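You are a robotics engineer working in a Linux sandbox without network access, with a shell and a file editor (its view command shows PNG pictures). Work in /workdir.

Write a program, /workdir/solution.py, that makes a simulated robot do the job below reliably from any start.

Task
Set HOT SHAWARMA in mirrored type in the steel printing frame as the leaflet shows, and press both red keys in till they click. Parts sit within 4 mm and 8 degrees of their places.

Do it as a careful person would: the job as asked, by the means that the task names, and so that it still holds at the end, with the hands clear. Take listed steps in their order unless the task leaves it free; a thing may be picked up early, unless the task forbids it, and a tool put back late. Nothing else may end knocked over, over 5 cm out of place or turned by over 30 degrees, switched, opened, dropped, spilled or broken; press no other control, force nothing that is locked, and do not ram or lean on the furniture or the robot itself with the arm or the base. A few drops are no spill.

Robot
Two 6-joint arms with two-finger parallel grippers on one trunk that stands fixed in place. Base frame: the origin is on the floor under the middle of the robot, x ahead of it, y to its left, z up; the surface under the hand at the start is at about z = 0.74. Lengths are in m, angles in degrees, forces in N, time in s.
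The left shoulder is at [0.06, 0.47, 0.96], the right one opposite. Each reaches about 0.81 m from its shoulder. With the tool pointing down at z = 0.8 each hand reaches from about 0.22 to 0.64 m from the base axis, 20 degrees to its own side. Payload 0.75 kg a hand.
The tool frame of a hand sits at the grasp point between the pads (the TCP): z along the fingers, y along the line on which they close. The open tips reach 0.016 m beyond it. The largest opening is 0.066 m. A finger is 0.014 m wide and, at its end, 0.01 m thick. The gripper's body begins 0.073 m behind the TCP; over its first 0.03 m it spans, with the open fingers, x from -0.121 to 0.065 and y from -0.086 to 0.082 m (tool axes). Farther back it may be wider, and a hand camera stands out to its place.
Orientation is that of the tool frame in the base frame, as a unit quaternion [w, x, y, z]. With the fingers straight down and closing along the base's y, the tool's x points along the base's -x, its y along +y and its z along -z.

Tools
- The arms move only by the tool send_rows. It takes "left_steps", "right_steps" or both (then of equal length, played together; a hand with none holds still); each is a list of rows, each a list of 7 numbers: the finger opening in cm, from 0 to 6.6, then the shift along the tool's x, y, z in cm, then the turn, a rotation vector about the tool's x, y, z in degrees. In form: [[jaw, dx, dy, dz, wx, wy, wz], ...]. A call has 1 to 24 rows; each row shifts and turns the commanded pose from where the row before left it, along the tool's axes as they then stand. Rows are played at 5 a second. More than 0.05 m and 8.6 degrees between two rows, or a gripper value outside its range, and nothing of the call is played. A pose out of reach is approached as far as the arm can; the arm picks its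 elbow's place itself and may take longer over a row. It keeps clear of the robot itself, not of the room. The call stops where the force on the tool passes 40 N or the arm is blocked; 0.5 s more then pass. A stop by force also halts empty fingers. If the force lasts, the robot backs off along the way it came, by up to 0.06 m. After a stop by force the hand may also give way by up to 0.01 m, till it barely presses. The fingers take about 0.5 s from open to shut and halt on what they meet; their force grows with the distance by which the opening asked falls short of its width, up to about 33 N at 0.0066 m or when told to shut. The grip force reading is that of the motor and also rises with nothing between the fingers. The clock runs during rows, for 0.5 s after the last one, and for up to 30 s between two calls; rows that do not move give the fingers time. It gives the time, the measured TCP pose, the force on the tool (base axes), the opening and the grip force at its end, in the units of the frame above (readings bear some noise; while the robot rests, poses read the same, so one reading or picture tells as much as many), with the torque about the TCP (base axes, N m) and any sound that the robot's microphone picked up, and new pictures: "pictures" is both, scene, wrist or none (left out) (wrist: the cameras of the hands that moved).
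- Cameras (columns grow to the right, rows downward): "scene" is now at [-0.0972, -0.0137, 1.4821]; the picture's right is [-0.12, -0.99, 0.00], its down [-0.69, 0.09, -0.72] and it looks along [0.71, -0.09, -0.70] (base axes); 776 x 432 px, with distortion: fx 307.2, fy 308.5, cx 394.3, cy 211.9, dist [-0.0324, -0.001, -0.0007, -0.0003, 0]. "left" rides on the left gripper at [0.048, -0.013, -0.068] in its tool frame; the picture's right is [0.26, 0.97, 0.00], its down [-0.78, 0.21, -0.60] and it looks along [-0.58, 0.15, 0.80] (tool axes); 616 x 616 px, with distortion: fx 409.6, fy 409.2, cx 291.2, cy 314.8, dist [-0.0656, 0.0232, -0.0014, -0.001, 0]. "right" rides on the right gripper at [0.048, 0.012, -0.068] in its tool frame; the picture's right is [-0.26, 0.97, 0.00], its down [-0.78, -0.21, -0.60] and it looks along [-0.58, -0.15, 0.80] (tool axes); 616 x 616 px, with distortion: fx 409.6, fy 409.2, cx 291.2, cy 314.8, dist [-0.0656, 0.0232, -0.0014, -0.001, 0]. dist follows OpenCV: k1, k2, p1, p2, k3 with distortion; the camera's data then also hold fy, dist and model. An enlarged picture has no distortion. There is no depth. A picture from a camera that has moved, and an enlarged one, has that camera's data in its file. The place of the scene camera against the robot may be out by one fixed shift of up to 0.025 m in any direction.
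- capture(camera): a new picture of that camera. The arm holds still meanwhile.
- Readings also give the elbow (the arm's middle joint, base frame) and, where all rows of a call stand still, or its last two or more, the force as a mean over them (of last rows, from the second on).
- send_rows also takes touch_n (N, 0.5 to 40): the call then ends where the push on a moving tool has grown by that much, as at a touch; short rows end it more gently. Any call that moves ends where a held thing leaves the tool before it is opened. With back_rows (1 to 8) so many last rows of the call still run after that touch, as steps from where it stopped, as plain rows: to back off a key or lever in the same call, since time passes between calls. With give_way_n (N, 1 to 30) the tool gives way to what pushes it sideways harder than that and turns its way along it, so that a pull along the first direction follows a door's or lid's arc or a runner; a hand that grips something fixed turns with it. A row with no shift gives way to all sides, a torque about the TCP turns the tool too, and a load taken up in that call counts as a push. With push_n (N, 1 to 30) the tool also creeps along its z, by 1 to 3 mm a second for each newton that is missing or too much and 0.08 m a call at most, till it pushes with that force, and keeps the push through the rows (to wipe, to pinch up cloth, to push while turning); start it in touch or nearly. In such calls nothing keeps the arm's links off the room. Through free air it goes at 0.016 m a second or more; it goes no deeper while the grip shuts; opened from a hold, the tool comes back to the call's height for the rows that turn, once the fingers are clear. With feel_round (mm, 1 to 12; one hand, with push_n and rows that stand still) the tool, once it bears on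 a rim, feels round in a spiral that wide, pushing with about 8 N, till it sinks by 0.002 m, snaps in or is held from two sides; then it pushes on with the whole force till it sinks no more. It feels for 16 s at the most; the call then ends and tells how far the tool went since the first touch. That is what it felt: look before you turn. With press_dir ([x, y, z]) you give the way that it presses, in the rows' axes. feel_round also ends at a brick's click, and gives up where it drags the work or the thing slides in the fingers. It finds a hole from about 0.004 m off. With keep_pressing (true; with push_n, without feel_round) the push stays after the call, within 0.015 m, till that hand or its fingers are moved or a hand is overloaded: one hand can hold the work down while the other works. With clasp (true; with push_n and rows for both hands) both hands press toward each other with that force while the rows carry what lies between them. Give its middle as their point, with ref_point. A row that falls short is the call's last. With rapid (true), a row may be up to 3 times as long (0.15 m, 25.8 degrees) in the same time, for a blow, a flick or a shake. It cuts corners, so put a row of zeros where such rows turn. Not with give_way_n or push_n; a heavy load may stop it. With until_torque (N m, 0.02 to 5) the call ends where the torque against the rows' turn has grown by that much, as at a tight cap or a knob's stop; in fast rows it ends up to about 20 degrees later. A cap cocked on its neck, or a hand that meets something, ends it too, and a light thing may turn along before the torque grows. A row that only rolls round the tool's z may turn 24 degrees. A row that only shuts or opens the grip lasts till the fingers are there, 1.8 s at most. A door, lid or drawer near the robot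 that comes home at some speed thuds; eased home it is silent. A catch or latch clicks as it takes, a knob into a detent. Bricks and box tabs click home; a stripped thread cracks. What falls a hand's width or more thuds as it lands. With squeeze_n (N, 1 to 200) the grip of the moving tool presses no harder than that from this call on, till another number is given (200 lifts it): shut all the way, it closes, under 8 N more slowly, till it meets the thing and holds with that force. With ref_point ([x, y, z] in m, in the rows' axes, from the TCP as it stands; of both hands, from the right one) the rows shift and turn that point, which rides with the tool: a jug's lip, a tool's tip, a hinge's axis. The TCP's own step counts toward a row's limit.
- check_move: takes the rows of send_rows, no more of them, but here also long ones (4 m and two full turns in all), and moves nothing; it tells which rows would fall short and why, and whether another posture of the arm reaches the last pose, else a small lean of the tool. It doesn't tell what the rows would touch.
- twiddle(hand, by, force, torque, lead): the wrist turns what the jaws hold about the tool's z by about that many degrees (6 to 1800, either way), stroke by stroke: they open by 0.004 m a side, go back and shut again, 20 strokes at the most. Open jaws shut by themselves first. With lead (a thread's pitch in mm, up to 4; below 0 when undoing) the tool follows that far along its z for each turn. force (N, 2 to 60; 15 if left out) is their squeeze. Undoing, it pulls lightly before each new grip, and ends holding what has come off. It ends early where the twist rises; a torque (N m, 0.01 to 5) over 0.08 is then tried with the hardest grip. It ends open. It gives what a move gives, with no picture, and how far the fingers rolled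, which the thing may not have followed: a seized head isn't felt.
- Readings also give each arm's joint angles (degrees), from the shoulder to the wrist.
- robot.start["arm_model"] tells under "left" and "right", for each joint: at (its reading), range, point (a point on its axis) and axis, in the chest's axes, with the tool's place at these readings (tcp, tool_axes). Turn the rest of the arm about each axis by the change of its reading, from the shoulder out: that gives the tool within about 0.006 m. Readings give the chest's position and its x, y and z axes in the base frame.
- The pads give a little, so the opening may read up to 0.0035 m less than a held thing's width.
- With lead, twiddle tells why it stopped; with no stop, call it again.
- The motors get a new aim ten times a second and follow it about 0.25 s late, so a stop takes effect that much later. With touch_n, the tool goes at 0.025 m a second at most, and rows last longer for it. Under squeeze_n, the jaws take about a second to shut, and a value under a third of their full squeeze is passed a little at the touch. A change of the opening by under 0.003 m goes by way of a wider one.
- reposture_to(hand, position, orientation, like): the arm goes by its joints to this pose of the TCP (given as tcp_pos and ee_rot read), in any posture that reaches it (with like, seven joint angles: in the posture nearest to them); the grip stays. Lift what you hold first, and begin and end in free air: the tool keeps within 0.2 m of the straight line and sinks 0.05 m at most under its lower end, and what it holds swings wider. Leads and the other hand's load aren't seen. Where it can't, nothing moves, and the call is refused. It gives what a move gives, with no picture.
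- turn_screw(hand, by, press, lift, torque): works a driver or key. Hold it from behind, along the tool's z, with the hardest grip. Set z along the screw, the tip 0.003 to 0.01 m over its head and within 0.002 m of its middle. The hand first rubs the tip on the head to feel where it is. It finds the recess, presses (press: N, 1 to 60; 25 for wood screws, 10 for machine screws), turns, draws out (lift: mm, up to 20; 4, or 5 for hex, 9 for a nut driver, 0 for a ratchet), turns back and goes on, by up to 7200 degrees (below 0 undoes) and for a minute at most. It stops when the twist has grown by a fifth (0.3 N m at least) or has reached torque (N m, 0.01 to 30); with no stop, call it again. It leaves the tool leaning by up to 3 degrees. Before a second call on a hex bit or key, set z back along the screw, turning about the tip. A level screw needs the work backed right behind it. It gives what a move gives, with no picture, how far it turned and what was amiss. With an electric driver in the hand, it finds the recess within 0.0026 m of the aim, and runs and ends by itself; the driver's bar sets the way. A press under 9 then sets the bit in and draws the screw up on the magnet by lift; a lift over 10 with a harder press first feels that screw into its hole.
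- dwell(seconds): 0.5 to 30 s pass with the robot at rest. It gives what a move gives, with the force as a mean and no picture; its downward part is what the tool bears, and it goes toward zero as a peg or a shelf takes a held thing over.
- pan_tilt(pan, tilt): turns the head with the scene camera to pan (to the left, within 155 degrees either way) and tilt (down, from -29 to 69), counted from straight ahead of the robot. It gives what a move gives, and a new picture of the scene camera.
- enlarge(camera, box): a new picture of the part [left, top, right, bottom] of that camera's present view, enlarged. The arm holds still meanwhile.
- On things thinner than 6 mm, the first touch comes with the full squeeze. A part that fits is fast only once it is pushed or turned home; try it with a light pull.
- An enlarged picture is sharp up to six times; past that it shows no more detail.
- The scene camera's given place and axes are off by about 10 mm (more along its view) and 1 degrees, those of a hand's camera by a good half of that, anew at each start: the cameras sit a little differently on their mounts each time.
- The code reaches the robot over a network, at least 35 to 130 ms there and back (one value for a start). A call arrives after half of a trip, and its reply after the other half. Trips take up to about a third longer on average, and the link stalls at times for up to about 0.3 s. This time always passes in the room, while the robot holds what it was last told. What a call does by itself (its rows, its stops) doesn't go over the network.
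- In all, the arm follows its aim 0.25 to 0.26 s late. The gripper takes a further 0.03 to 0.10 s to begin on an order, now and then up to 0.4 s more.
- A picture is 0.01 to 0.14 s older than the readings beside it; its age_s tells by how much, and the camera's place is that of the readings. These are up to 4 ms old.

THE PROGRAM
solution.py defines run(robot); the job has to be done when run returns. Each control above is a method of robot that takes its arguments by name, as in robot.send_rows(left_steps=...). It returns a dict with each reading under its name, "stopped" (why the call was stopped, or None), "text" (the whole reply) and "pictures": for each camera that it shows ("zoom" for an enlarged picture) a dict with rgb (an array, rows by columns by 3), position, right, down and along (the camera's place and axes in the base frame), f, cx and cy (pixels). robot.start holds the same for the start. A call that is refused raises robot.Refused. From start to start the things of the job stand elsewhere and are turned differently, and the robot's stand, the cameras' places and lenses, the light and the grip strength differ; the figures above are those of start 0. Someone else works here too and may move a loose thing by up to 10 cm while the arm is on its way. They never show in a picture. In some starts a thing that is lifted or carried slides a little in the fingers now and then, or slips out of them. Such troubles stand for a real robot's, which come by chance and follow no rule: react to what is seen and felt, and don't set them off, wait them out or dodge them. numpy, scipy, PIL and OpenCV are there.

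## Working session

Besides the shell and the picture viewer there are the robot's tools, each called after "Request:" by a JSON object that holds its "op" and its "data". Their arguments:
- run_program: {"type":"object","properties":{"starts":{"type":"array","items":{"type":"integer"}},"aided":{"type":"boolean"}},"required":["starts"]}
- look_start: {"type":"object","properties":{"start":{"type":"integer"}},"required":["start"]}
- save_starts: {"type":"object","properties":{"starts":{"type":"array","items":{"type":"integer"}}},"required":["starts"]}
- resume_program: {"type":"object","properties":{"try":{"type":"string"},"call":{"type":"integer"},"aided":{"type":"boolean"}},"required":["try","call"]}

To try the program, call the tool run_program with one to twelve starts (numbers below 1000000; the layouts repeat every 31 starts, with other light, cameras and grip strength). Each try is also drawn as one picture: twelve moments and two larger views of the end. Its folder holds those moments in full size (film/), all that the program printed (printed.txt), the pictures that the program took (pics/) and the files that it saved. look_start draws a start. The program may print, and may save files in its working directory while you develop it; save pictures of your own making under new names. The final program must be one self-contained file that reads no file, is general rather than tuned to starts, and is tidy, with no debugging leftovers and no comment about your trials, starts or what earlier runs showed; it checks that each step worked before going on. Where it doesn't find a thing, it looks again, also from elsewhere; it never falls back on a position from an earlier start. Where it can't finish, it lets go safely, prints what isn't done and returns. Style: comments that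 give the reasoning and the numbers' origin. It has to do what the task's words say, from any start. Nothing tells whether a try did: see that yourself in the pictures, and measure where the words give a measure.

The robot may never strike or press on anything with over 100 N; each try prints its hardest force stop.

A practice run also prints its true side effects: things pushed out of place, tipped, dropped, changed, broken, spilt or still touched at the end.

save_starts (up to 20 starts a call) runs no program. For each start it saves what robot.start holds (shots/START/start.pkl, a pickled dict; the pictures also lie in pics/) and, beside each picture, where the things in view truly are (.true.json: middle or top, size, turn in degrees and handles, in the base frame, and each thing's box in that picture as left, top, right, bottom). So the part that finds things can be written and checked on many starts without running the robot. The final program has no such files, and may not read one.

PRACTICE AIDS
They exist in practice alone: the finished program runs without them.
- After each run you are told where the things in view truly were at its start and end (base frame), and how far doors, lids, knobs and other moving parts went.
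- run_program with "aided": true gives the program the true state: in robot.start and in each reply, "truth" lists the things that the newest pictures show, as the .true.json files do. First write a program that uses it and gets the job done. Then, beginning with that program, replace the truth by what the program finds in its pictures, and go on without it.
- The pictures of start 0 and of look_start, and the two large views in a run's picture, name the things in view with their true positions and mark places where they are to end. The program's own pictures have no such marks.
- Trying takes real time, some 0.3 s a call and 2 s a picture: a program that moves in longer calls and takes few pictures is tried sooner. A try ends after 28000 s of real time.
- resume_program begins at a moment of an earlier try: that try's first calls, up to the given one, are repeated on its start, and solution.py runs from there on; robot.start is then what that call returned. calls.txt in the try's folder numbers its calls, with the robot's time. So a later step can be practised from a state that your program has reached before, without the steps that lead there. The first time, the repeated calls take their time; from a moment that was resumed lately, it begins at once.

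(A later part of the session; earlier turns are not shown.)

```bash
cd /workdir; ls -la . src dev; wc -l src/*; cat dev/mk.sh dev/dbg.py dev/x8.py dev/t27.py dev/lib.py dev/rl.py
```

```text
.:
total 112
drwxr-xr-x  8 agent agent  4096 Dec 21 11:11 .
drwxr-xr-x 22 root  root   4096 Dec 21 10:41 ..
drwxr-xr-x  2 agent agent  4096 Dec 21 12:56 dev
-rw-r--r--  1 agent agent   831 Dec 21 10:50 lay.py
drwxr-xr-x  2 agent agent  4096 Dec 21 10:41 pics
drwxr-xr-x 24 agent agent  4096 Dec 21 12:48 runs
drwxr-xr-x 18 agent agent  4096 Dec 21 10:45 shots
-rw-r--r--  1 agent agent 77667 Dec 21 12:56 solution.py
drwxr-xr-x  2 agent agent  4096 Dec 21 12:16 src
drwxr-xr-x  3 agent agent  4096 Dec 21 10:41 start0

dev:
total 5672
drwxr-xr-x 2 agent agent    4096 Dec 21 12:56 .
drwxr-xr-x 8 agent agent    4096 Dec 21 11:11 ..
-rw-r--r-- 1 agent agent  285346 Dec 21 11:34 ba1.pkl
-rw-r--r-- 1 agent agent  312935 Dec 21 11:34 ba11.pkl
-rw-r--r-- 1 agent agent  194491 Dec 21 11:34 ba13.pkl
-rw-r--r-- 1 agent agent  272234 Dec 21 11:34 ba9.pkl
-rw-r--r-- 1 agent agent    2327 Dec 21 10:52 base0.py
-rw-r--r-- 1 agent agent  303518 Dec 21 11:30 cal1.pkl
-rw-r--r-- 1 agent agent  308418 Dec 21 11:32 cal11.pkl
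-rw-r--r-- 1 agent agent  248843 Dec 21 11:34 cal13.pkl
-rw-r--r-- 1 agent agent  287242 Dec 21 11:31 cal9.pkl
-rw-r--r-- 1 agent agent    3369 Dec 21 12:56 dbg.py
-rw-r--r-- 1 agent agent    4390 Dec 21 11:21 fm.pkl
-rw-r--r-- 1 agent agent    2635 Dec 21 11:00 fr.pkl
-rw-r--r-- 1 agent agent    2153 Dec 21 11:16 fs.pkl
-rw-r--r-- 1 agent agent 3368301 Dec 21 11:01 gl.pkl
-rw-r--r-- 1 agent agent    1036 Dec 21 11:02 k0.py
-rw-r--r-- 1 agent agent     864 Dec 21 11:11 lib.py
-rwxr-xr-x 1 agent agent     344 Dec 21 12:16 mk.sh
-rw-r--r-- 1 agent agent     534 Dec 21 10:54 mont.py
-rw-r--r-- 1 agent agent    1811 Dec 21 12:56 rl.py
-rw-r--r-- 1 agent agent     692 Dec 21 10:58 t1.py
-rw-r--r-- 1 agent agent     700 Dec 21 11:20 t10.py
-rw-r--r-- 1 agent agent     360 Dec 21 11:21 t11.py
-rw-r--r-- 1 agent agent    1228 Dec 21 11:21 t12.py
-rw-r--r-- 1 agent agent    2895 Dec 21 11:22 t13.py
-rw-r--r-- 1 agent agent    3638 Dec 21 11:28 t14.py
-rw-r--r-- 1 agent agent    1642 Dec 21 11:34 t15.py
-rw-r--r-- 1 agent agent    2486 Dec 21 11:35 t16.py
-rw-r--r-- 1 agent agent    1364 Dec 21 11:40 t17.py
-rw-r--r-- 1 agent agent    1961 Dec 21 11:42 t18.py
-rw-r--r-- 1 agent agent    1209 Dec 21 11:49 t19.py
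-rw-r--r-- 1 agent agent    3916 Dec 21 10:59 t2.py
-rw-r--r-- 1 agent agent     743 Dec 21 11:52 t20.py
-rw-r--r-- 1 agent agent    1069 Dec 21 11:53 t21.py
-rw-r--r-- 1 agent agent     521 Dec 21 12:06 t22.py
-rw-r--r-- 1 agent agent    1118 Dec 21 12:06 t23.py
-rw-r--r-- 1 agent agent    1512 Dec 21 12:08 t24.py
-rw-r--r-- 1 agent agent     555 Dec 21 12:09 t25.py
-rw-r--r-- 1 agent agent     787 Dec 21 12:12 t26.py
-rw-r--r-- 1 agent agent     910 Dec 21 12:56 t27.py
-rw-r--r-- 1 agent agent     606 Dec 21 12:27 t28.py
-rw-r--r-- 1 agent agent    1788 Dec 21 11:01 t3.py
-rw-r--r-- 1 agent agent     773 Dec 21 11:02 t4.py
-rw-r--r-- 1 agent agent     544 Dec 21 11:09 t5.py
-rw-r--r-- 1 agent agent     276 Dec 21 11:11 t6.py
-rw-r--r-- 1 agent agent     920 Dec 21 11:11 t7.py
-rw-r--r-- 1 agent agent     889 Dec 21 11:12 t8.py
-rw-r--r-- 1 agent agent    1117 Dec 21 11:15 t9.py
-rw-r--r-- 1 agent agent    2274 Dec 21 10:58 v0.py
-rw-r--r-- 1 agent agent    1127 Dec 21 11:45 x1.py
-rw-r--r-- 1 agent agent     917 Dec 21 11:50 x2.py
-rw-r--r-- 1 agent agent    1005 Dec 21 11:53 x3.py
-rw-r--r-- 1 agent agent    2706 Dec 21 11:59 x4.py
-rw-r--r-- 1 agent agent     769 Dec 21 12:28 x5.py
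-rw-r--r-- 1 agent agent     177 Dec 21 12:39 x6.py
-rw-r--r-- 1 agent agent     620 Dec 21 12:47 x7.py
-rw-r--r-- 1 agent agent     448 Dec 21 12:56 x8.py

src:
total 100
drwxr-xr-x 2 agent agent  4096 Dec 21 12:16 .
drwxr-xr-x 8 agent agent  4096 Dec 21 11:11 ..
-rw-r--r-- 1 agent agent  1906 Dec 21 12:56 a_geom.py
-rw-r--r-- 1 agent agent  8025 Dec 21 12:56 b_model.py
-rw-r--r-- 1 agent agent  9004 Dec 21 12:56 c_view.py
-rw-r--r-- 1 agent agent  8522 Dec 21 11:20 d_search.py
-rw-r--r-- 1 agent agent 11344 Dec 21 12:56 e_arm.py
-rw-r--r-- 1 agent agent  5487 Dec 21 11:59 f_calibrate.py
-rw-r--r-- 1 agent agent  4910 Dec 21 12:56 g_space.py
-rw-r--r-- 1 agent agent  8673 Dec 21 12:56 h_plan.py
-rw-r--r-- 1 agent agent 15979 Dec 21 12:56 i_job.py
   80 src/a_geom.py
  165 src/b_model.py
  166 src/c_view.py
  177 src/d_search.py
  227 src/e_arm.py
  100 src/f_calibrate.py
   91 src/g_space.py
  160 src/h_plan.py
  331 src/i_job.py
 1497 total
#!/bin/bash
# builds solution.py from src, plus an optional experiment file and saved state
cd /workdir; cat src/*.py > solution.py
if [ -n "$1" ]; then cat dev/dbg.py >> solution.py
 if [ -n "$2" ]; then echo "BLOB='$(base64 -w0 $2)'" >> solution.py; fi
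 cat $1 >> solution.py; fi
python3 -c "import ast;ast.parse(open('solution.py').read())"


import pickle,time,re
np.set_printoptions(suppress=True,linewidth=200,precision=1)
U=np.r_[[MM]*3,[DEG]*3]
PICS=[0]
def _draw(im,view,name,T,col):
    E=part_edges(name,inv(T)[:3,3]);Q=apply(T,E[:,:3]);u=view.project(Q[Q[:,2]>.015]);u=u[view.inside(u)]
    for x in u: im[int(round(x[1])),int(round(x[0]))]=col
import builtins,io
def print(*a,**k):
    k.pop('flush',0)
    with open('log.txt','a') as f: builtins.print(*a,**k,file=f)
def log(tag,*a):
    out=[]
    if a and isinstance(a[0],View):
        v=a[0]
        if not hasattr(v,'n'): PICS[0]+=1;v.n=PICS[0];v.im=v.rgb.copy()
        out.append('#%d'%v.n)
        if len(a)>=5:
            name,T,fit,T0=a[1:5];_draw(v.im,v,name,inv(v.T)@T,(0,255,255));pickle.dump((tag,name,T,T0,fit.share,v.T,v.given,np.packbits(v.hidden),v.n),open('fits.pkl','ab'))
            out+=[name,'%.2f/%d'%(fit.share,fit.count),twist_of(inv(T0)@T)/U];a=a[5:]
        else: a=a[1:]
        cv2.imwrite('v%03d.jpg'%v.n,v.im[...,::-1],[1,92])
    for x in a:
        if isinstance(x,dict):
            m=[l for l in x['text'].split('\n') if re.search('sound|heard|click|thud|short',l,re.I)]
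            if m: out.append(m)
        elif x is not None: out.append('%.1f'%x if isinstance(x,float) else x)
    if tag or out: print(tag,*out,flush=True)
def calls(robot):
    class W:
        n=0
        def __getattr__(s,k):
            x=getattr(robot,k)
            if k in('start','Refused'): return x
            def f(**kw):
                W.n+=1;return x(**kw)
            return f
    return W()
def save(job,name):
    r=job.robot
    for o in (job,job.head,*job.arms): o.robot=None
    w=job.head.whole;job.head.whole=None;P=job.space.points;job.space.points=None
    def enc(o): return o
    d=dict(arms=[(a.errors,a.seat,a.lead,a.q,a.opening,a.width,a.chain.__dict__) for a in job.arms],head=job.head.errors,things=[(t.name,t.T) for t in job.things],frame=job.frame.T,solid=np.packbits(job.space.solid),tall=np.packbits(job.space.tall),parts=[p.part for p in job.places],busy=job.busy and job.busy.side,whole=dict(rgb=w.rgb[:,:,:]*0+100,f=w.f[0],fy=w.f[1],cx=w.centre[0],cy=w.centre[1],dist=w.dist,right=w.given[:3,0],down=w.given[:3,1],along=w.given[:3,2],position=w.given[:3,3]))
    import zlib
    open(name+'.st','wb').write(zlib.compress(pickle.dumps(d)))
    job.head.whole=w;job.space.points=P
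    for o in (job,job.head,*job.arms): o.robot=r
    print('saved',name,'call',type(r).n)
def restore(robot,blob):
    import zlib,base64
    d=pickle.loads(zlib.decompress(base64.b64decode(blob)))
    job=Job.__new__(Job);job.robot=robot;job.arms=[]
    for side,(e,seat,lead,q,o,w,ch) in zip(('right','left'),d['arms']):
        a=Arm.__new__(Arm);a.robot,a.side,a.errors,a.seat,a.lead,a.q,a.opening,a.width=robot,side,e,seat,lead,q,o,w
        a.chain=Chain.__new__(Chain);a.chain.__dict__.update(ch);job.arms.append(a)
    job.head=Head.__new__(Head);job.head.robot=robot;job.head.errors=d['head'];job.head.whole=View(d['whole'])
    job.places=leaflet()
    for p,x in zip(job.places,d['parts']): p.part=x
    job.things=[Thing(*t) for t in d['things']];job.frame=Thing('frame',d['frame']);job.space=Space()
    for k in('solid','tall'):
        x=getattr(job.space,k);x[:]=np.unpackbits(d[k])[:x.size].reshape(x.shape)
    job.held=None;job.busy=next((a for a in job.arms if a.side==d['busy']),None)
    return job
def run(robot):
    robot=calls(robot);t=time.time()
    job=Job(robot);job.prepare();print('time',time.time()-t);save(job,'cal')
    for k,p in enumerate(job.places):
        if not job.fill(p): builtins.print('FAILED',k,p.name);save(job,'fail');break
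        if p.name=='key': job.press(p)
        if k in(13,): save(job,'p%d'%k)
    job.clear();print('time',time.time()-t)
    log('end',job.head.look(job.frame.at[:2]-.13,job.frame.at[:2]+.13))
from rl import *
import time
class Done(Exception): pass
for s in (0,5,12):
    views,things,arms=load011(s)
    job=Job.__new__(Job);job.arms=[arms['right'],arms['left']];job.places=leaflet();job.space=Space();job.busy=None
    for v in views: job.space.carve(v,things)
    job.space.note_leaflets(views[0])
    job.frame=things[0];job.things=[t for t in things[1:] if t.at[0]<.68]
    def pick(t,g): job.things.remove(t);job.held=g
    def insert(e): e.place.part=e.place.T
    def set_down(T): job.things.append(Thing(job.held.name,T))
    job.pick,job.insert,job.set_down=pick,insert,set_down
    def log(tag,*a): print(a[0],'%.1f'%a[1],a[2][0],a[3],round(a[4]),a[5],end=' | ')
    t0=time.time()
    for place in job.places:
        for _ in range(3):
            if place.part is None:
                try: job.advance(place)
                except Trouble as t: print(t);break
    print(time.time()-t0)
import glob,pickle,json,sys
exec(''.join(open(f).read() for f in sorted(glob.glob('/workdir/src/*.py'))),globals())
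np.set_printoptions(suppress=True,linewidth=200,precision=3)
from mont import mont
def tname(n):
    if n.startswith('letter'): return n.split()[1].upper()
    return {'steel printing frame':'frame','yellow spacing bar':'bar','spit picture block':'spit','red locking key':'key'}.get(n)
def tpose(t): return shift(t['centre'][0],t['centre'][1],TABLE)@spin(z=t['yaw']*DEG)
def truth(s):
    return [(tname(t['name']),tpose(t)) for t in json.load(open(f'/workdir/shots/{s%31}/pics/000_scene.true.json'))['things']]
def draw(im,view,name,T,col=(0,0,255),r=0):
    E=part_edges(name,inv(T)[:3,3]);Q=apply(T,E[:,:3]);u=view.project(Q[Q[:,2]>.015])
    for x in u[view.inside(u)]: cv2.circle(im,(int(round(x[0])),int(round(x[1]))),r,col,-1)
    return im
from lib import *
class Dummy: pass
def load011(s):
    V,TH,A,model=pickle.load(open(f'/workdir/runs/011_start{s}/log.pkl','rb'))
    things=[Thing(n,T) for n,T in TH]
    arms={}
    for side,(e,seat) in zip(('right','left'),A):
        a=Arm.__new__(Arm);a.side=side;a.chain=Chain(model[side],shift(0,0,.96));a.errors=e.copy();a.seat=seat;arms[side]=a
    h=Head.__new__(Head);h.errors=np.zeros(6);arms['head']=h
    views=[]
    for o,rgb,T,given,f,c,dist,hid,q,S in V:
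        v=View(dict(rgb=rgb,f=f[0],fy=f[1],cx=c[0],cy=c[1],dist=dist,right=given[:3,0],down=given[:3,1],along=given[:3,2],position=given[:3,3]))
        v.T=T;v.hidden=hid;v.q=q;v.owner=arms[o];v.sightings={}
        for k,(free,w,m,sh) in S.items():
            F=Dummy();F.free=F.T=free;F.weight=w;F.misfit=m;F.share=sh;v.sightings[None if k is None else things[k]]=F
        views.append(v)
    return views,things,arms
U=np.r_[[MM]*3,[DEG]*3]
import base64,os
from PIL import Image
exec(open('/workdir/dev/dbg.py').read().replace('precision=1','precision=2'));print=builtins.print
def state(path): return restore(None,base64.b64encode(open(path,'rb').read()))
def picture(path,job=None):
    d=json.load(open(path.replace('.png','.json')));d['rgb']=np.array(Image.open(path).convert('RGB'))
    v=View(d)
    if job:
        side=path.split('_')[-1][:-4]
        if side in('right','left'):
            a=job.arms[side=='left'];v.owner=a;T=v.given@inv(a.seat);v.q=a.chain.inverse(T);v.T=a.camera(v)
        else: v.owner=job.head;v.T=job.head.camera(v)
    return v
def dots(im,view,name,seen,k=1,col=(0,255,255)):
    E=part_edges(name,inv(seen)[:3,3]);Q=apply(seen,E[:,:3]);u=view.project(Q[Q[:,2]>.015])
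    for x in u[view.inside(u)]: cv2.circle(im,(int(round((x[0]+.5)*k-.5)),int(round((x[1]+.5)*k-.5))),1,col,-1)
    return im
```

```bash
cd /workdir; cat src/a_geom.py src/b_model.py
```

```text
import functools
import itertools

import cv2
import numpy as np
from scipy.ndimage import map_coordinates
from scipy.spatial.transform import Rotation

MM = 0.001
DEG = np.pi / 180
UP = np.array([0.0, 0.0, 1.0])


# ----------------------------------------------------------------------------
# Rigid motions. A pose is a 4x4 matrix; a twist is (shift, rotation vector).
# ----------------------------------------------------------------------------

def pose(rotation=None, position=(0, 0, 0)):
    T = np.eye(4)
    if rotation is not None:
        T[:3, :3] = rotation
    T[:3, 3] = position
    return T


def inv(T):
    return pose(T[:3, :3].T, -T[:3, :3].T @ T[:3, 3])


def apply(T, points):
    return np.asarray(points) @ T[:3, :3].T + T[:3, 3]


def turn(vector):
    return cv2.Rodrigues(np.array(vector, float))[0]


def turn_of(rotation):
    return Rotation.from_matrix(rotation).as_rotvec()


def from_twist(twist):
    return pose(turn(twist[3:]), twist[:3])


def twist_of(T):
    return np.r_[T[:3, 3], turn_of(T[:3, :3])]


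def shift(x=0.0, y=0.0, z=0.0):
    return pose(None, (x, y, z))


def spin(x=0.0, y=0.0, z=0.0):
    return pose(turn((x, y, z)))


def yaw_of(T):
    return np.arctan2(T[1, 0], T[0, 0])


def wrap(angle, period=2 * np.pi):
    return (angle + period / 2) % period - period / 2


def adjoint(T):
    """Carries a twist from T's own axes into those that T is given in."""
    R = T[:3, :3]
    return np.block([[R, np.cross(T[:3, 3], R, axisb=0, axisc=0)], [np.zeros((3, 3)), R]])


def spread(shifts, turns):
    """Covariance of a twist from its standard deviations in mm and degrees."""
    return np.diag(np.r_[np.ones(3) * shifts * MM, np.ones(3) * turns * DEG] ** 2)


def box_corners(low, high, count=2):
    """A box's corners, or a lattice of so many points each way."""
    return np.array(list(itertools.product(*np.linspace(low, high, count).T)))


# ----------------------------------------------------------------------------
# The parts, as measured in enlarged pictures. Each has its origin in the middle
# of its underside, x along the line of type and y towards the letter's head.
# ----------------------------------------------------------------------------

TABLE = 0.74
DEPTH = 30 * MM          # every block and key, across the line
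SHOULDER = 21 * MM       # height of the wooden body
FACE = 23 * MM           # height of the raised letter
FRAME_HALF = np.array([103.2, 53.2]) * MM
BED_HALF = np.array([89.2, 39.2]) * MM
RIM = 18 * MM
BED = 6 * MM
NOTCH_HALF = np.array([97.2, 8.6]) * MM
LINE_Y = 23.6 * MM       # half the bar, 0.6 mm of play, half a block
MARK_X, MARK_HALF = -96.3 * MM, np.array([4.0, 11.0]) * MM   # red marks at the key end


def both_sides(half):
    return half + [(-x, y) for x, y in half[::-1]]


def both_ends(half):
    return half + [(-x, -y) for x, y in half]


def spit_outline():
    """A 53 mm rod with seven slices of meat, 5 mm apart, that grow towards +x."""
    top = [(-26.3, 0.8)]
    for i in range(7):
        x, y = -13.75 + 5 * i, 4 + 4 * i / 3
        top += [(x - 1.65, 0.8), (x - 1.65, y), (x + 1.65, y), (x + 1.65, 0.8)]
    top.append((26.3, 0.8))
    return top + [(x, -y) for x, y in top[::-1]]


# Width in mm, then the outline of the mirrored letter and those of its holes.
# N and E are spare type: they are known only so as not to be taken for others.
TYPE = {
    "H": (18, both_sides([(4.4, 1.7), (4.4, 13), (7.8, 13), (7.8, -13), (4.4, -13), (4.4, -1.7)])),
    "O": (19, both_sides([(4.5, 13), (8.3, 9.2), (8.3, -9.2), (4.5, -13)]),
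          both_sides([(3.1, 9.6), (4.9, 7.8), (4.9, -7.8), (3.1, -9.6)])),
    "T": (15, both_sides([(6.3, 13), (6.3, 9.6), (1.7, 9.6), (1.7, -13)])),
    "S": (16, both_ends([(-6.8, 5.5), (-6.8, 9.1), (-2.9, 13), (2.9, 13), (6.8, 9.1), (6.8, 2.1),
                         (3, -1.7), (-1.5, -1.7), (-3.4, -3.6), (-3.4, -7.7), (-1.5, -9.6),
                         (1.5, -9.6), (3.4, -7.7), (3.4, -5.5)])),
    "A": (20, both_sides([(2.9, 13), (8.5, -13), (5.1, -13), (3.7, -6.8)]),
          [(0, 8.6), (2.9, -3.5), (-2.9, -3.5)]),
    "W": (27, both_sides([(1.8, 8.3), (5.1, -5.8), (8.4, 13), (12, 13), (7.4, -13), (3, -13), (0.1, -0.2)])),
    "R": (17, [(7.3, 13), (7.3, -13), (3.9, -13), (3.9, -1.8), (1, -1.8), (-3.5, -13), (-7.3, -13),
               (-3.1, -1.8), (-7.3, 2.1), (-7.3, 9.2), (-3.5, 13)],
          [(3.9, 9.6), (3.9, 1.6), (-2.1, 1.6), (-3.9, 3.4), (-3.9, 7.8), (-2.1, 9.6)]),
    "M": (24, both_sides([(0.1, -2.2), (6.2, 13), (10.8, 13), (10.8, -13), (7.4, -13), (7.4, 5.8), (1.6, -7.4)])),
    "N": (21, both_ends([(-9.3, 13), (-5.9, 13), (-5.9, -6.2), (5.6, 13), (9.3, 13)])),
    "E": (14, [(-5.8, 13), (5.8, 13), (5.8, 9.6), (-2.4, 9.6), (-2.4, 1.7), (4, 1.7), (4, -1.7),
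               (-2.4, -1.7), (-2.4, -9.6), (5.8, -9.6), (5.8, -13), (-5.8, -13)]),
    "spit": (55, spit_outline()),
}
SIZE = {name: np.array([spec[0] * MM, DEPTH, SHOULDER]) for name, spec in TYPE.items()}
SIZE.update(key=np.array([14, 30, 20]) * MM, bar=np.array([193, 16, 12]) * MM,
            frame=np.r_[2 * FRAME_HALF, RIM])
SAME_BOTH_WAYS = {"H", "O", "S", "N", "key", "bar"}


def corners(name, margin=0.0):
    w, d, h = SIZE[name]
    top = FACE if name in TYPE else h
    return box_corners((-w / 2 - margin, -d / 2 - margin, 0), (w / 2 + margin, d / 2 + margin, top + margin))


class Edges:
    """Sample points on the edges that a part shows to a camera. Across each, in the
    direction `out`, one colour channel of the picture is expected to fall."""

    def __init__(self, gap):
        self.gap, self.rows = gap, []

    def add(self, a, b, out, channel):
        a, b = np.array(a, float), np.array(b, float)
        length = np.linalg.norm(b - a)
        count = int(round(length / self.gap))
        for t in (np.arange(count) + 1) / (count + 1):
            self.rows.append(np.r_[a + t * (b - a), (b - a) / length, out, CHANNELS.index(channel)])

    def add_box(self, size, eye, outline, crease=None, bevel=0.0):
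        """A box's outline against the background, and the creases round its top.
        Rounded edges show inside the sharp ones, by `bevel` on the slant."""
        half, middle = size / 2 - bevel / 2, size[2] / 2 * UP
        axes = np.eye(3)
        for i, j in ((0, 1), (0, 2), (1, 2)):
            for si, sj in itertools.product((-1, 1), repeat=2):
                ni, nj, along = si * axes[i], sj * axes[j], axes[3 - i - j] * half
                centre = middle + (ni + nj) * half
                seen_i, seen_j = (eye - centre) @ ni > 0, (eye - centre) @ nj > 0
                if seen_i != seen_j:
                    self.add(centre - along, centre + along, nj if seen_i else ni, outline)
                elif seen_i and seen_j and nj[2] > 0 and crease:
                    self.add(centre - along, centre + along, ni, crease)

    def array(self):
        return np.array(self.rows).reshape(-1, 10)


def part_edges(name, eye, face=False):
    """Edges of a part seen from `eye` (in the part's axes). Of a block in its line only the `face` shows."""
    if name == "frame":
        return frame_edges(eye)
    edges = Edges(4 * MM if name == "bar" else 1.6 * MM)
    if name not in TYPE:
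        edges.add_box(SIZE[name], eye, "red" if name == "key" else "yellow", bevel=(0.6 if name == "key" else 0.2) * MM)
    elif not face:
        edges.add_box(SIZE[name], eye, "wood", "bright")
    for k, outline in enumerate(TYPE[name][1:] if name in TYPE and eye[2] > FACE else ()):
        points = np.array(outline, float) * MM
        clockwise = cv2.contourArea(np.float32(outline), True) < 0
        for a, b in zip(points, np.roll(points, -1, axis=0)):
            into_ink = np.array([b[1] - a[1], a[0] - b[0], 0]) * (1 if clockwise == (k == 0) else -1)
            into_ink /= np.linalg.norm(into_ink)
            # The letter's flanks are dark too, so a flank that faces the eye ends at its foot.
            z = SHOULDER if (eye[:2] - a) @ into_ink[:2] < 0 else FACE
            edges.add((*a, z), (*b, z), into_ink, "ink")
    return edges.array()


def frame_edges(eye):
    edges = Edges(3.5 * MM)
    bevel = 0.3 * MM    # the rounded edges show this far inside the sharp ones
    edges.add_box(SIZE["frame"] - bevel * np.array([2, 2, 0]), eye, "steel")
    (a, b), (an, bn) = BED_HALF + bevel, NOTCH_HALF + bevel
    for s in (-1, 1):
        # An inner wall is dark, and makes an edge where enough of it is in view.
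        if b - s * eye[1] > 0.12 * eye[2]:
            edges.add((-a, s * b, RIM), (a, s * b, RIM), (0, -s, 0), "bright")
        if a - s * eye[0] > 0.12 * eye[2]:
            for t in (-1, 1):
                edges.add((s * a, t * bn, RIM), (s * a, t * b, RIM), (-s, 0, 0), "bright")
    edges.gap = 2 * MM
    ring = np.array([(1, 1), (1, -1), (-1, -1), (-1, 1), (1, 1)])
    for y in (-LINE_Y, LINE_Y):
        for p, q in zip(ring, ring[1:]):
            edges.add((*(p * MARK_HALF + (MARK_X, y)), RIM), (*(q * MARK_HALF + (MARK_X, y)), RIM),
                      (*(p + q) / 2, 0), "red")
    return edges.array()


# A finger tapers to an edge 10 mm wide and 1.4 mm thick, 16 mm beyond the TCP
# and a little towards the camera's side.
TIP = np.array([3.9, 0, 16]) * MM


def finger_outline(side, opening, back):
    """A finger's outline as the hand's camera sees it, to `back` behind the tip (tool's axes)."""
    tip = TIP + np.array([(5, 1.2, 0), (5, -0.25, 0), (-5, -0.25, 0)]) * MM
    points = np.vstack([tip[0] + back * np.array([0.24, 0.32, -1]), tip, tip[2] + back * np.array([-0.3, 0.073, -1])])
    return (points + (0, opening / 2, 0)) * (1, side, 1)


def finger_edges(opening):
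    edges = Edges(1.2 * MM)
    for side in (-1, 1):
        a, b, c, d, e = finger_outline(side, opening, 20 * MM)
        for p, q, inward in ((a, b, (-1, -side, -0.5)), (c, d, (0, side, -1)), (d, e, (1, side, 0))):
            edges.add(p, q, inward, "bright")
    return edges.array()
```

```bash
cd /workdir; cat src/c_view.py src/d_search.py
```

```text
# ----------------------------------------------------------------------------
# Pictures
# ----------------------------------------------------------------------------

# Logarithms of colour ratios change little with shade. Beside each channel is
# the least fall per pixel that counts as an edge, some three times the grain.
CHANNELS = ["wood", "ink", "red", "yellow", "steel", "bright"]
MIX = np.array([[1, -0.5, -0.5], [1.5, 0, -1], [1, -1, 0], [0.5, 0.5, -1], [0.5, -1, 0.5], [0.33, 0.33, 0.33]])
LEAST_FALL = np.array([0.035, 0.04, 0.06, 0.04, 0.012, 0.04])


class View:
    """One picture, its lens, and where its camera stood (`T`, in the world)."""

    def __init__(self, picture):
        self.rgb = picture["rgb"]
        self.size = np.array(self.rgb.shape[1::-1])
        self.f = np.array([picture["f"], picture.get("fy", picture["f"])])
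        self.centre = np.array([picture["cx"], picture["cy"]])
        self.dist = np.array(picture.get("dist", np.zeros(5)))
        axes = np.array([picture["right"], picture["down"], picture["along"]]).T
        self.T = self.given = pose(Rotation.from_matrix(axes).as_matrix(), picture["position"])
        self.hidden = np.zeros(self.rgb.shape[:2], np.uint8)
        # The offset of 12 grey levels keeps the grain of dark places from blowing up.
        self.smooth = cv2.GaussianBlur(np.float32(self.rgb), (0, 0), 0.7) + 12
        r, g, b = cv2.split(np.log(self.smooth))
        # The table is the greenest large thing in view, and serves as the white balance.
        green = (g - r - np.abs(g - b - 0.2) / 2)[::4, ::4]
        low, high = np.percentile(green, (75, 95))
        r, g, b = (c - np.median(c[::4, ::4][(green >= low) & (green <= high)]) for c in (r, g, b))
        # Against it, (red/green, green/blue) is about (0.2, -0.15) for grey things,
        # (0.45, 0.2) for wood, (1.1, 0) for red and (0.3, 0.5 or more) for yellow.
        rg, gb = r - g, g - b
        self.table = (rg - 0.4 * gb < 0.14) & (rg < 0.16) & (np.abs(gb) < 0.2) & (rg > -0.2)
        self.red = (rg > 0.65) & (gb < 0.3) & (gb > -0.35)
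        self.yellow = (gb > 0.3 + 0.9 * np.maximum(rg - 0.25, 0)) & (rg < 0.55) & (rg > 0.05)
        self.wood = (rg + gb > 0.35) & ~self.red & ~self.yellow
        self.white = (np.abs(rg - 0.2) < 0.15) & (np.abs(gb + 0.1) < 0.2) & (g > 0.35)
        self.light = np.exp(r) + np.exp(g) / 2

    def project(self, points):
        """Pixels of points given in the camera's axes."""
        p = points[..., :2] / np.maximum(points[..., 2:], 1e-3)
        x, y = p[..., 0], p[..., 1]
        r2 = np.minimum(x * x + y * y, 2.5)    # the lens formula folds back far outside the picture
        k1, k2, p1, p2 = self.dist[:4]
        k = 1 + k1 * r2 + k2 * r2 * r2
        return self.centre + self.f * np.stack([x * k + 2 * p1 * x * y + p2 * (r2 + 2 * x * x),
                                                y * k + 2 * p2 * x * y + p1 * (r2 + 2 * y * y)], -1)

    def pixels(self, points):
        return self.project(apply(inv(self.T), points))

    def inside(self, pixels, border=3):
        return np.all((pixels >= border) & (pixels <= self.size - 1 - border), -1)

    def cover(self, mask, points, border=3):
        """Paints the convex body with these corners (camera's axes) into the mask."""
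        hull = cv2.convexHull(np.int32(np.clip(self.project(points), -5000, 5000)))
        cv2.fillConvexPoly(mask, hull, 1)
        if border:
            cv2.polylines(mask, [hull], True, 1, 2 * border)
        return mask

    def plan(self, image, grid, z, outside=0.0):
        """The image as it would look from straight above, for things at height z."""
        pixels = np.float32(self.pixels(grid.points(z)))
        return cv2.remap(np.float32(image), pixels[..., 0], pixels[..., 1], cv2.INTER_LINEAR,
                         borderValue=(outside,) * 3)


class Grid:
    """A patch of the table in cells; columns run along x and rows along y."""

    def __init__(self, low, high, cell):
        self.low, self.cell = np.array(low[:2], float), cell
        self.xs, self.ys = (np.arange(low[i], high[i], cell) for i in (0, 1))

    def points(self, z):
        x, y = np.meshgrid(self.xs, self.ys)
        return np.stack([x, y, np.full_like(x, z)], -1)

    def cells(self, points):
        return (np.asarray(points)[..., :2] - self.low) / self.cell


def seek_edges(view, T, edges, reach, hidden):
    """Looks up to `reach` pixels to either side of each edge sample for the steepest fall.
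    Gives the points in view, the normals, the pixels found and whether each is a true edge."""
    at = view.project(apply(T, edges[:, :3]))
    ok = view.inside(at) & (apply(T, edges[:, :3])[:, 2] > 0.015)
    ok[ok] = hidden[np.int32(at[ok, 1]), np.int32(at[ok, 0])] == 0
    edges, at = edges[ok], at[ok]
    along, out = (view.project(apply(T, edges[:, :3] + 1e-4 * edges[:, k:k + 3])) - at for k in (3, 6))
    normal = along[:, ::-1] * (-1, 1) / (np.linalg.norm(along, axis=1, keepdims=True) + 1e-12)
    normal *= np.where((normal * out).sum(1) < 0, -1, 1)[:, None]
    steps = np.arange(-reach - 1, reach + 1.01, 0.5)
    line = at[:, None] + normal[:, None] * steps[:, None]
    channel = np.int32(edges[:, 9])
    colours = np.stack([map_coordinates(view.smooth[..., c], (line[..., 1], line[..., 0]), order=1, mode="nearest")
                        for c in range(3)], -1)
    profile = (np.log(colours) * MIX[channel][:, None]).sum(-1)
    fall = profile[:, :-2] - profile[:, 2:]
    cell = np.int32(np.clip(line[:, 1:-1], 0, view.size - 1))
    fall[hidden[cell[..., 1], cell[..., 0]] > 0] = 0
    # Of two like edges the nearer is the likelier one.
    rows = np.arange(len(at))
    best = (fall * (1 - 0.5 * (steps[1:-1] / (reach + 1)) ** 2)).argmax(1)
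    sharp = fall[rows, best] > LEAST_FALL[channel]
    # Logarithms shift an edge towards its dark side, so its place is taken from the plain
    # colours: the middle of their change within 1.5 pixels.
    near = np.clip(best[:, None] + np.arange(-3, 4), 0, fall.shape[1] - 1)
    change = (colours[:, :-2] - colours[:, 2:])[rows[:, None], near]
    change = (change * change[:, 3:4]).sum(-1)
    change = np.maximum(change - 0.5 * change.max(1, keepdims=True), 0) + 1e-9
    offset = (steps[near + 1] * change).sum(1) / change.sum(1)
    return edges[:, :3], normal, at + normal * offset[:, None], sharp


class Fit:
    """A model laid over a picture. T is its pose in the camera's axes; `free` is the pose that
    the picture alone favours, and `weight` the inverse covariance of a twist of that;
    `share` of the `count` edge samples in view lie on an edge."""

    def __init__(self, view, edges_from, T, prior, reach, hidden=None, flaw=0.15 * MM):
        hidden = view.hidden if hidden is None else hidden
        first, stiffness = T, np.linalg.inv(prior)
        reaches = [reach * 0.6 ** k for k in range(12) if reach * 0.6 ** k > 3]
        for reach in reaches[:1] + reaches + [3, 3]:
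            edges = edges_from(inv(T)[:3, 3])
            points, normal, found, sharp = seek_edges(view, T, edges, reach, hidden)
            self.count = len(points)
            if sharp.sum() < 8:
                self.weight, pull, self.share = np.zeros((6, 6)), np.zeros(6), 0.0
                break
            for _ in range(3):
                seen = apply(T, points)
                at = view.project(seen)
                miss = ((found - at) * normal).sum(1)
                slope = np.stack([((view.project(apply(T, points + 1e-5 * axis)) - at) * normal).sum(1)
                                  for axis in np.eye(3)], 1) / 1e-5
                J = np.c_[slope, np.cross(points, slope)]
                noise = np.hypot(0.4, flaw * view.f[0] / seen[:, 2])
                scale = np.maximum(noise, reach / 4)
                # Neighbouring samples err alike, so together they count as some 40 at the most.
                w = sharp / (1 + (miss / scale) ** 2) ** 2 / scale ** 2 * min(1.0, 40 / sharp.sum())
                self.weight = J.T @ (J * w[:, None])
                step = np.linalg.solve(self.weight + stiffness, J.T @ (w * miss) - stiffness @ twist_of(inv(first) @ T))
                T = T @ from_twist(step)
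                pull = J.T @ (w * miss) - self.weight @ step
            self.share = np.mean(sharp & (np.abs(miss) < 1.8 * noise))
        self.T = T
        self.free = T @ from_twist(np.linalg.solve(self.weight + np.linalg.inv(spread(30, 30)), pull))
        # However many edges agree, model and lens leave a doubt, most of all in the distance.
        ray = np.r_[inv(T)[:3, 3], 0, 0, 0]
        floor = spread(0.1, 0.12) + np.outer(ray, ray) * 0.005 ** 2
        self.weight = self.weight @ np.linalg.inv(np.eye(6) + floor @ self.weight)

    def good(self, share=0.5):
        return self.share >= share and self.share * self.count >= 20


def fit_part(view, name, T, prior, reach, hidden=None, face=False):
    return Fit(view, lambda eye: part_edges(name, eye, face), T, prior, reach, hidden)


# ----------------------------------------------------------------------------
# Searching a picture for parts
# ----------------------------------------------------------------------------

FACE_CELL = 1.4 * MM    # fine enough for strokes 3.4 mm wide


class Thing:
    """A part as last seen: its name, its pose in the world and how well it matched."""

    def __init__(self, name, T, score=1.0):
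        self.name, self.T, self.score = name, T, score

    @property
    def at(self):
        return self.T[:3, 3]


def on_table(x, y, yaw):
    return shift(x, y, TABLE) @ spin(z=yaw)


def stencil(layers, yaw, cell, radius):
    """Outlines (in m) with their values, turned by yaw, as a small square image."""
    n, fine = int(np.ceil(radius / cell)), 4
    image = np.zeros(((2 * n + 1) * fine,) * 2, np.float32)
    for outline, value in layers:
        cells = (np.array(outline) @ turn(yaw * UP)[:2, :2].T / cell + n + 0.5) * fine - 0.5
        cv2.fillPoly(image, [np.int32(np.round(cells * 16))], value, shift=4)
    return cv2.resize(image, (2 * n + 1,) * 2, interpolation=cv2.INTER_AREA)


def rectangle(half, centre=(0, 0)):
    return np.array([(1, 1), (1, -1), (-1, -1), (-1, 1)]) * half + centre


@functools.cache
def face_stencils(name):
    """The brightness of a block's face and the patch it covers, a column for every 7.5 degrees."""
    half = SIZE[name][:2] / 2
    layers = [(rectangle(2 * half), 0.35), (rectangle(half), 1.0)]
    layers += [(np.array(outline) * MM, float(k > 0)) for k, outline in enumerate(TYPE[name][1:])]
    yaws = np.arange(0, 180 if name in SAME_BOTH_WAYS else 360, 7.5) * DEG
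    radius = np.hypot(*half) + 2 * MM
    masks = np.array([stencil([(rectangle(half + 2 * MM), 1.0)], yaw, FACE_CELL, radius).ravel() for yaw in yaws]).T
    faces = np.array([cv2.GaussianBlur(stencil(layers, yaw, FACE_CELL, radius), (0, 0), 0.6).ravel() for yaw in yaws]).T
    faces = masks * (faces - (faces * masks).sum(0) / masks.sum(0))
    return yaws, faces / np.linalg.norm(faces, axis=0), masks


def correlate(image, kernel):
    return cv2.filter2D(image, -1, kernel, borderType=cv2.BORDER_CONSTANT)


def settle_on_table(view, name, T, slack):
    """Lays a part's edges over a rough find. `slack` allows for the camera's own tilt and height."""
    seen = inv(view.T) @ T
    reach = np.clip(2.5 * MM * view.f[0] / seen[2, 3], 3, 14)
    fit = fit_part(view, name, seen, spread([3, 3, 0], [0, 0, 6]) + slack, reach)
    return Thing(name, view.T @ fit.T, fit.share if fit.good(0) else 0.0)


def find_type(view, low, high, slack):
    """All letter and picture blocks that stand face up between two corners of the table."""
    grid = Grid(np.subtract(low[:2], 0.035), np.add(high[:2], 0.035), FACE_CELL)
    blur = 0.4 * grid.cell * view.f[0] / max(view.T[2, 3] - TABLE, 0.05)
    light = view.plan(cv2.GaussianBlur(view.light, (0, 0), blur), grid, TABLE + SHOULDER + MM, 1.5)
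    woody = cv2.blur(view.plan(view.wood & (view.hidden == 0), grid, TABLE + SHOULDER), (15, 15)) > 0.25
    pad = 25
    rows, cols = np.nonzero(woody[pad:-pad, pad:-pad]) + np.array([[pad], [pad]])
    scores, yaws = np.zeros((2, len(TYPE), *light.shape), np.float32)
    for k, name in enumerate(TYPE):
        turns, faces, masks = face_stencils(name)
        side, area = round(len(faces) ** 0.5), masks.sum(0)
        windows = np.lib.stride_tricks.sliding_window_view(light, (side, side))
        for i in range(0, len(rows), 2000):
            r, c = rows[i:i + 2000], cols[i:i + 2000]
            patches = windows[r - side // 2, c - side // 2].reshape(len(r), -1)
            variance = (patches * patches) @ masks - (patches @ masks) ** 2 / area
            match = patches @ faces / np.sqrt(np.maximum(variance, 0) + 0.01 * area)
            scores[k, r, c], yaws[k, r, c] = match.max(1), turns[match.argmax(1)]
    best = scores.max(0)
    found = []
    for row, col in np.argwhere((best > 0.5) & (best == cv2.dilate(best, np.ones((15, 15))))):
        for k, name in enumerate(TYPE):
            score = scores[k, row - 3:row + 4, col - 3:col + 4]
            if score.max() > best[row, col] - 0.1:
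                i, j = np.add(np.unravel_index(score.argmax(), score.shape), (row - 3, col - 3))
                thing = settle_on_table(view, name, on_table(grid.xs[j], grid.ys[i], yaws[k, i, j]), slack)
                if thing.score > 0.4:
                    thing.score = (thing.score + score.max()) / 2
                    found.append(thing)
    return without_doubles(found)


def without_doubles(things):
    """Two things cannot stand in one place: the better match stays."""
    kept = []
    for thing in sorted(things, key=lambda t: -t.score):
        if not any(overlap(thing, other) for other in kept):
            kept.append(thing)
    return kept


def overlap(a, b):
    def within(one, other):
        centre = apply(inv(other.T) @ one.T, SIZE[one.name][2] / 2 * UP) - SIZE[other.name][2] / 2 * UP
        return np.all(np.abs(centre) < SIZE[other.name] / 2 + 3 * MM)
    return "frame" not in (a.name, b.name) and (within(a, b) or within(b, a))


def blobs(view, mask, low, high, z):
    """Each patch of the mask between two corners of the table, as seen from above at height z."""
    grid = Grid(low, high, 1 * MM)
    plan = np.uint8(view.plan(mask & (view.hidden == 0), grid, z) > 0.5)
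    plan = cv2.morphologyEx(plan, cv2.MORPH_OPEN, np.ones((3, 3)))
    for contour in cv2.findContours(plan, cv2.RETR_EXTERNAL, cv2.CHAIN_APPROX_NONE)[0]:
        yield np.float32(contour[:, 0] * grid.cell + grid.low)


def match_outline(view, name, outline, z, stances):
    """The pose in which a box best casts this outline on the plane at height z, and their overlap."""
    def middle(polygon):
        m = cv2.moments(np.float32(polygon / MM))
        return np.array([m["m10"], m["m01"]]) / max(m["m00"], 1e-6) * MM

    eye, hull = view.T[:3, 3], cv2.convexHull(outline)[:, 0]
    area, centre = cv2.contourArea(outline / MM), middle(hull)
    best = (0.0, None)
    for stance, yaw in itertools.product(stances, np.arange(0, 180, 2 if name == "bar" else 6) * DEG):
        T = on_table(*centre, yaw) @ stance
        rays = apply(T, corners(name)) - eye
        cast = cv2.convexHull(np.float32((eye + rays * (z - eye[2]) / rays[:, 2:])[:, :2]))[:, 0]
        move = centre - middle(cast)
        common = cv2.intersectConvexConvex(np.float32((cast + move) / MM), np.float32(hull / MM))[0]
        hull_area = cv2.contourArea(hull / MM)
        score = common / (cv2.contourArea(cast / MM) + hull_area - common) * area / hull_area
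        if score > best[0]:
            best = (score, shift(*move) @ T)
    return best


def find_plain(view, name, low, high, slack):
    """Keys or the bar, by their colour and outline."""
    z = TABLE + SIZE[name][2] / 2
    top = SIZE[name][0] * SIZE[name][1] / MM ** 2
    found = []
    for outline in blobs(view, view.red if name == "key" else view.yellow, low, high, z):
        if 0.6 * top < cv2.contourArea(outline / MM) < 5 * top:
            score, T = match_outline(view, name, outline, z, [np.eye(4)])
            if score > 0.65:
                thing = settle_on_table(view, name, T, slack)
                if thing.score > 0.5:
                    thing.score = (thing.score + score) / 2
                    found.append(thing)
    return found


def find_frame(view, low, high):
    """A rough pose of the frame: a rectangle that is not table, ringed by table, red at one end."""
    grid = Grid(low, high, 3 * MM)
    visible = view.hidden == 0
    solid = view.plan(cv2.blur(np.float32((0.5 - view.table) * visible), (3, 3)), grid, TABLE + 0.7 * RIM)
    red = view.plan(cv2.blur(np.float32(view.red & visible), (3, 3)), grid, TABLE + RIM)
    body = [(rectangle(FRAME_HALF + 14 * MM), -1.0), (rectangle(FRAME_HALF), 1.0), (rectangle(BED_HALF), 0.2)]
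    marks = [(rectangle(MARK_HALF + 2 * MM, (MARK_X, y)), 1.0) for y in (-LINE_Y, LINE_Y)]
    best = (0.0, None)
    for yaw in np.arange(0, 360, 4) * DEG:
        kernels = [stencil(layers, yaw, grid.cell, 0.14) for layers in (body, marks)]
        shape, marked = (correlate(image, k / np.abs(k).sum()) for image, k in zip((solid, red), kernels))
        score = 2 * shape + np.minimum(marked, 0.4)
        row, col = np.unravel_index(score.argmax(), score.shape)
        if score[row, col] > best[0]:
            best = (score[row, col], on_table(grid.xs[col], grid.ys[row], yaw))
    return Thing("frame", best[1], best[0]) if best[0] > 0.6 else None
```

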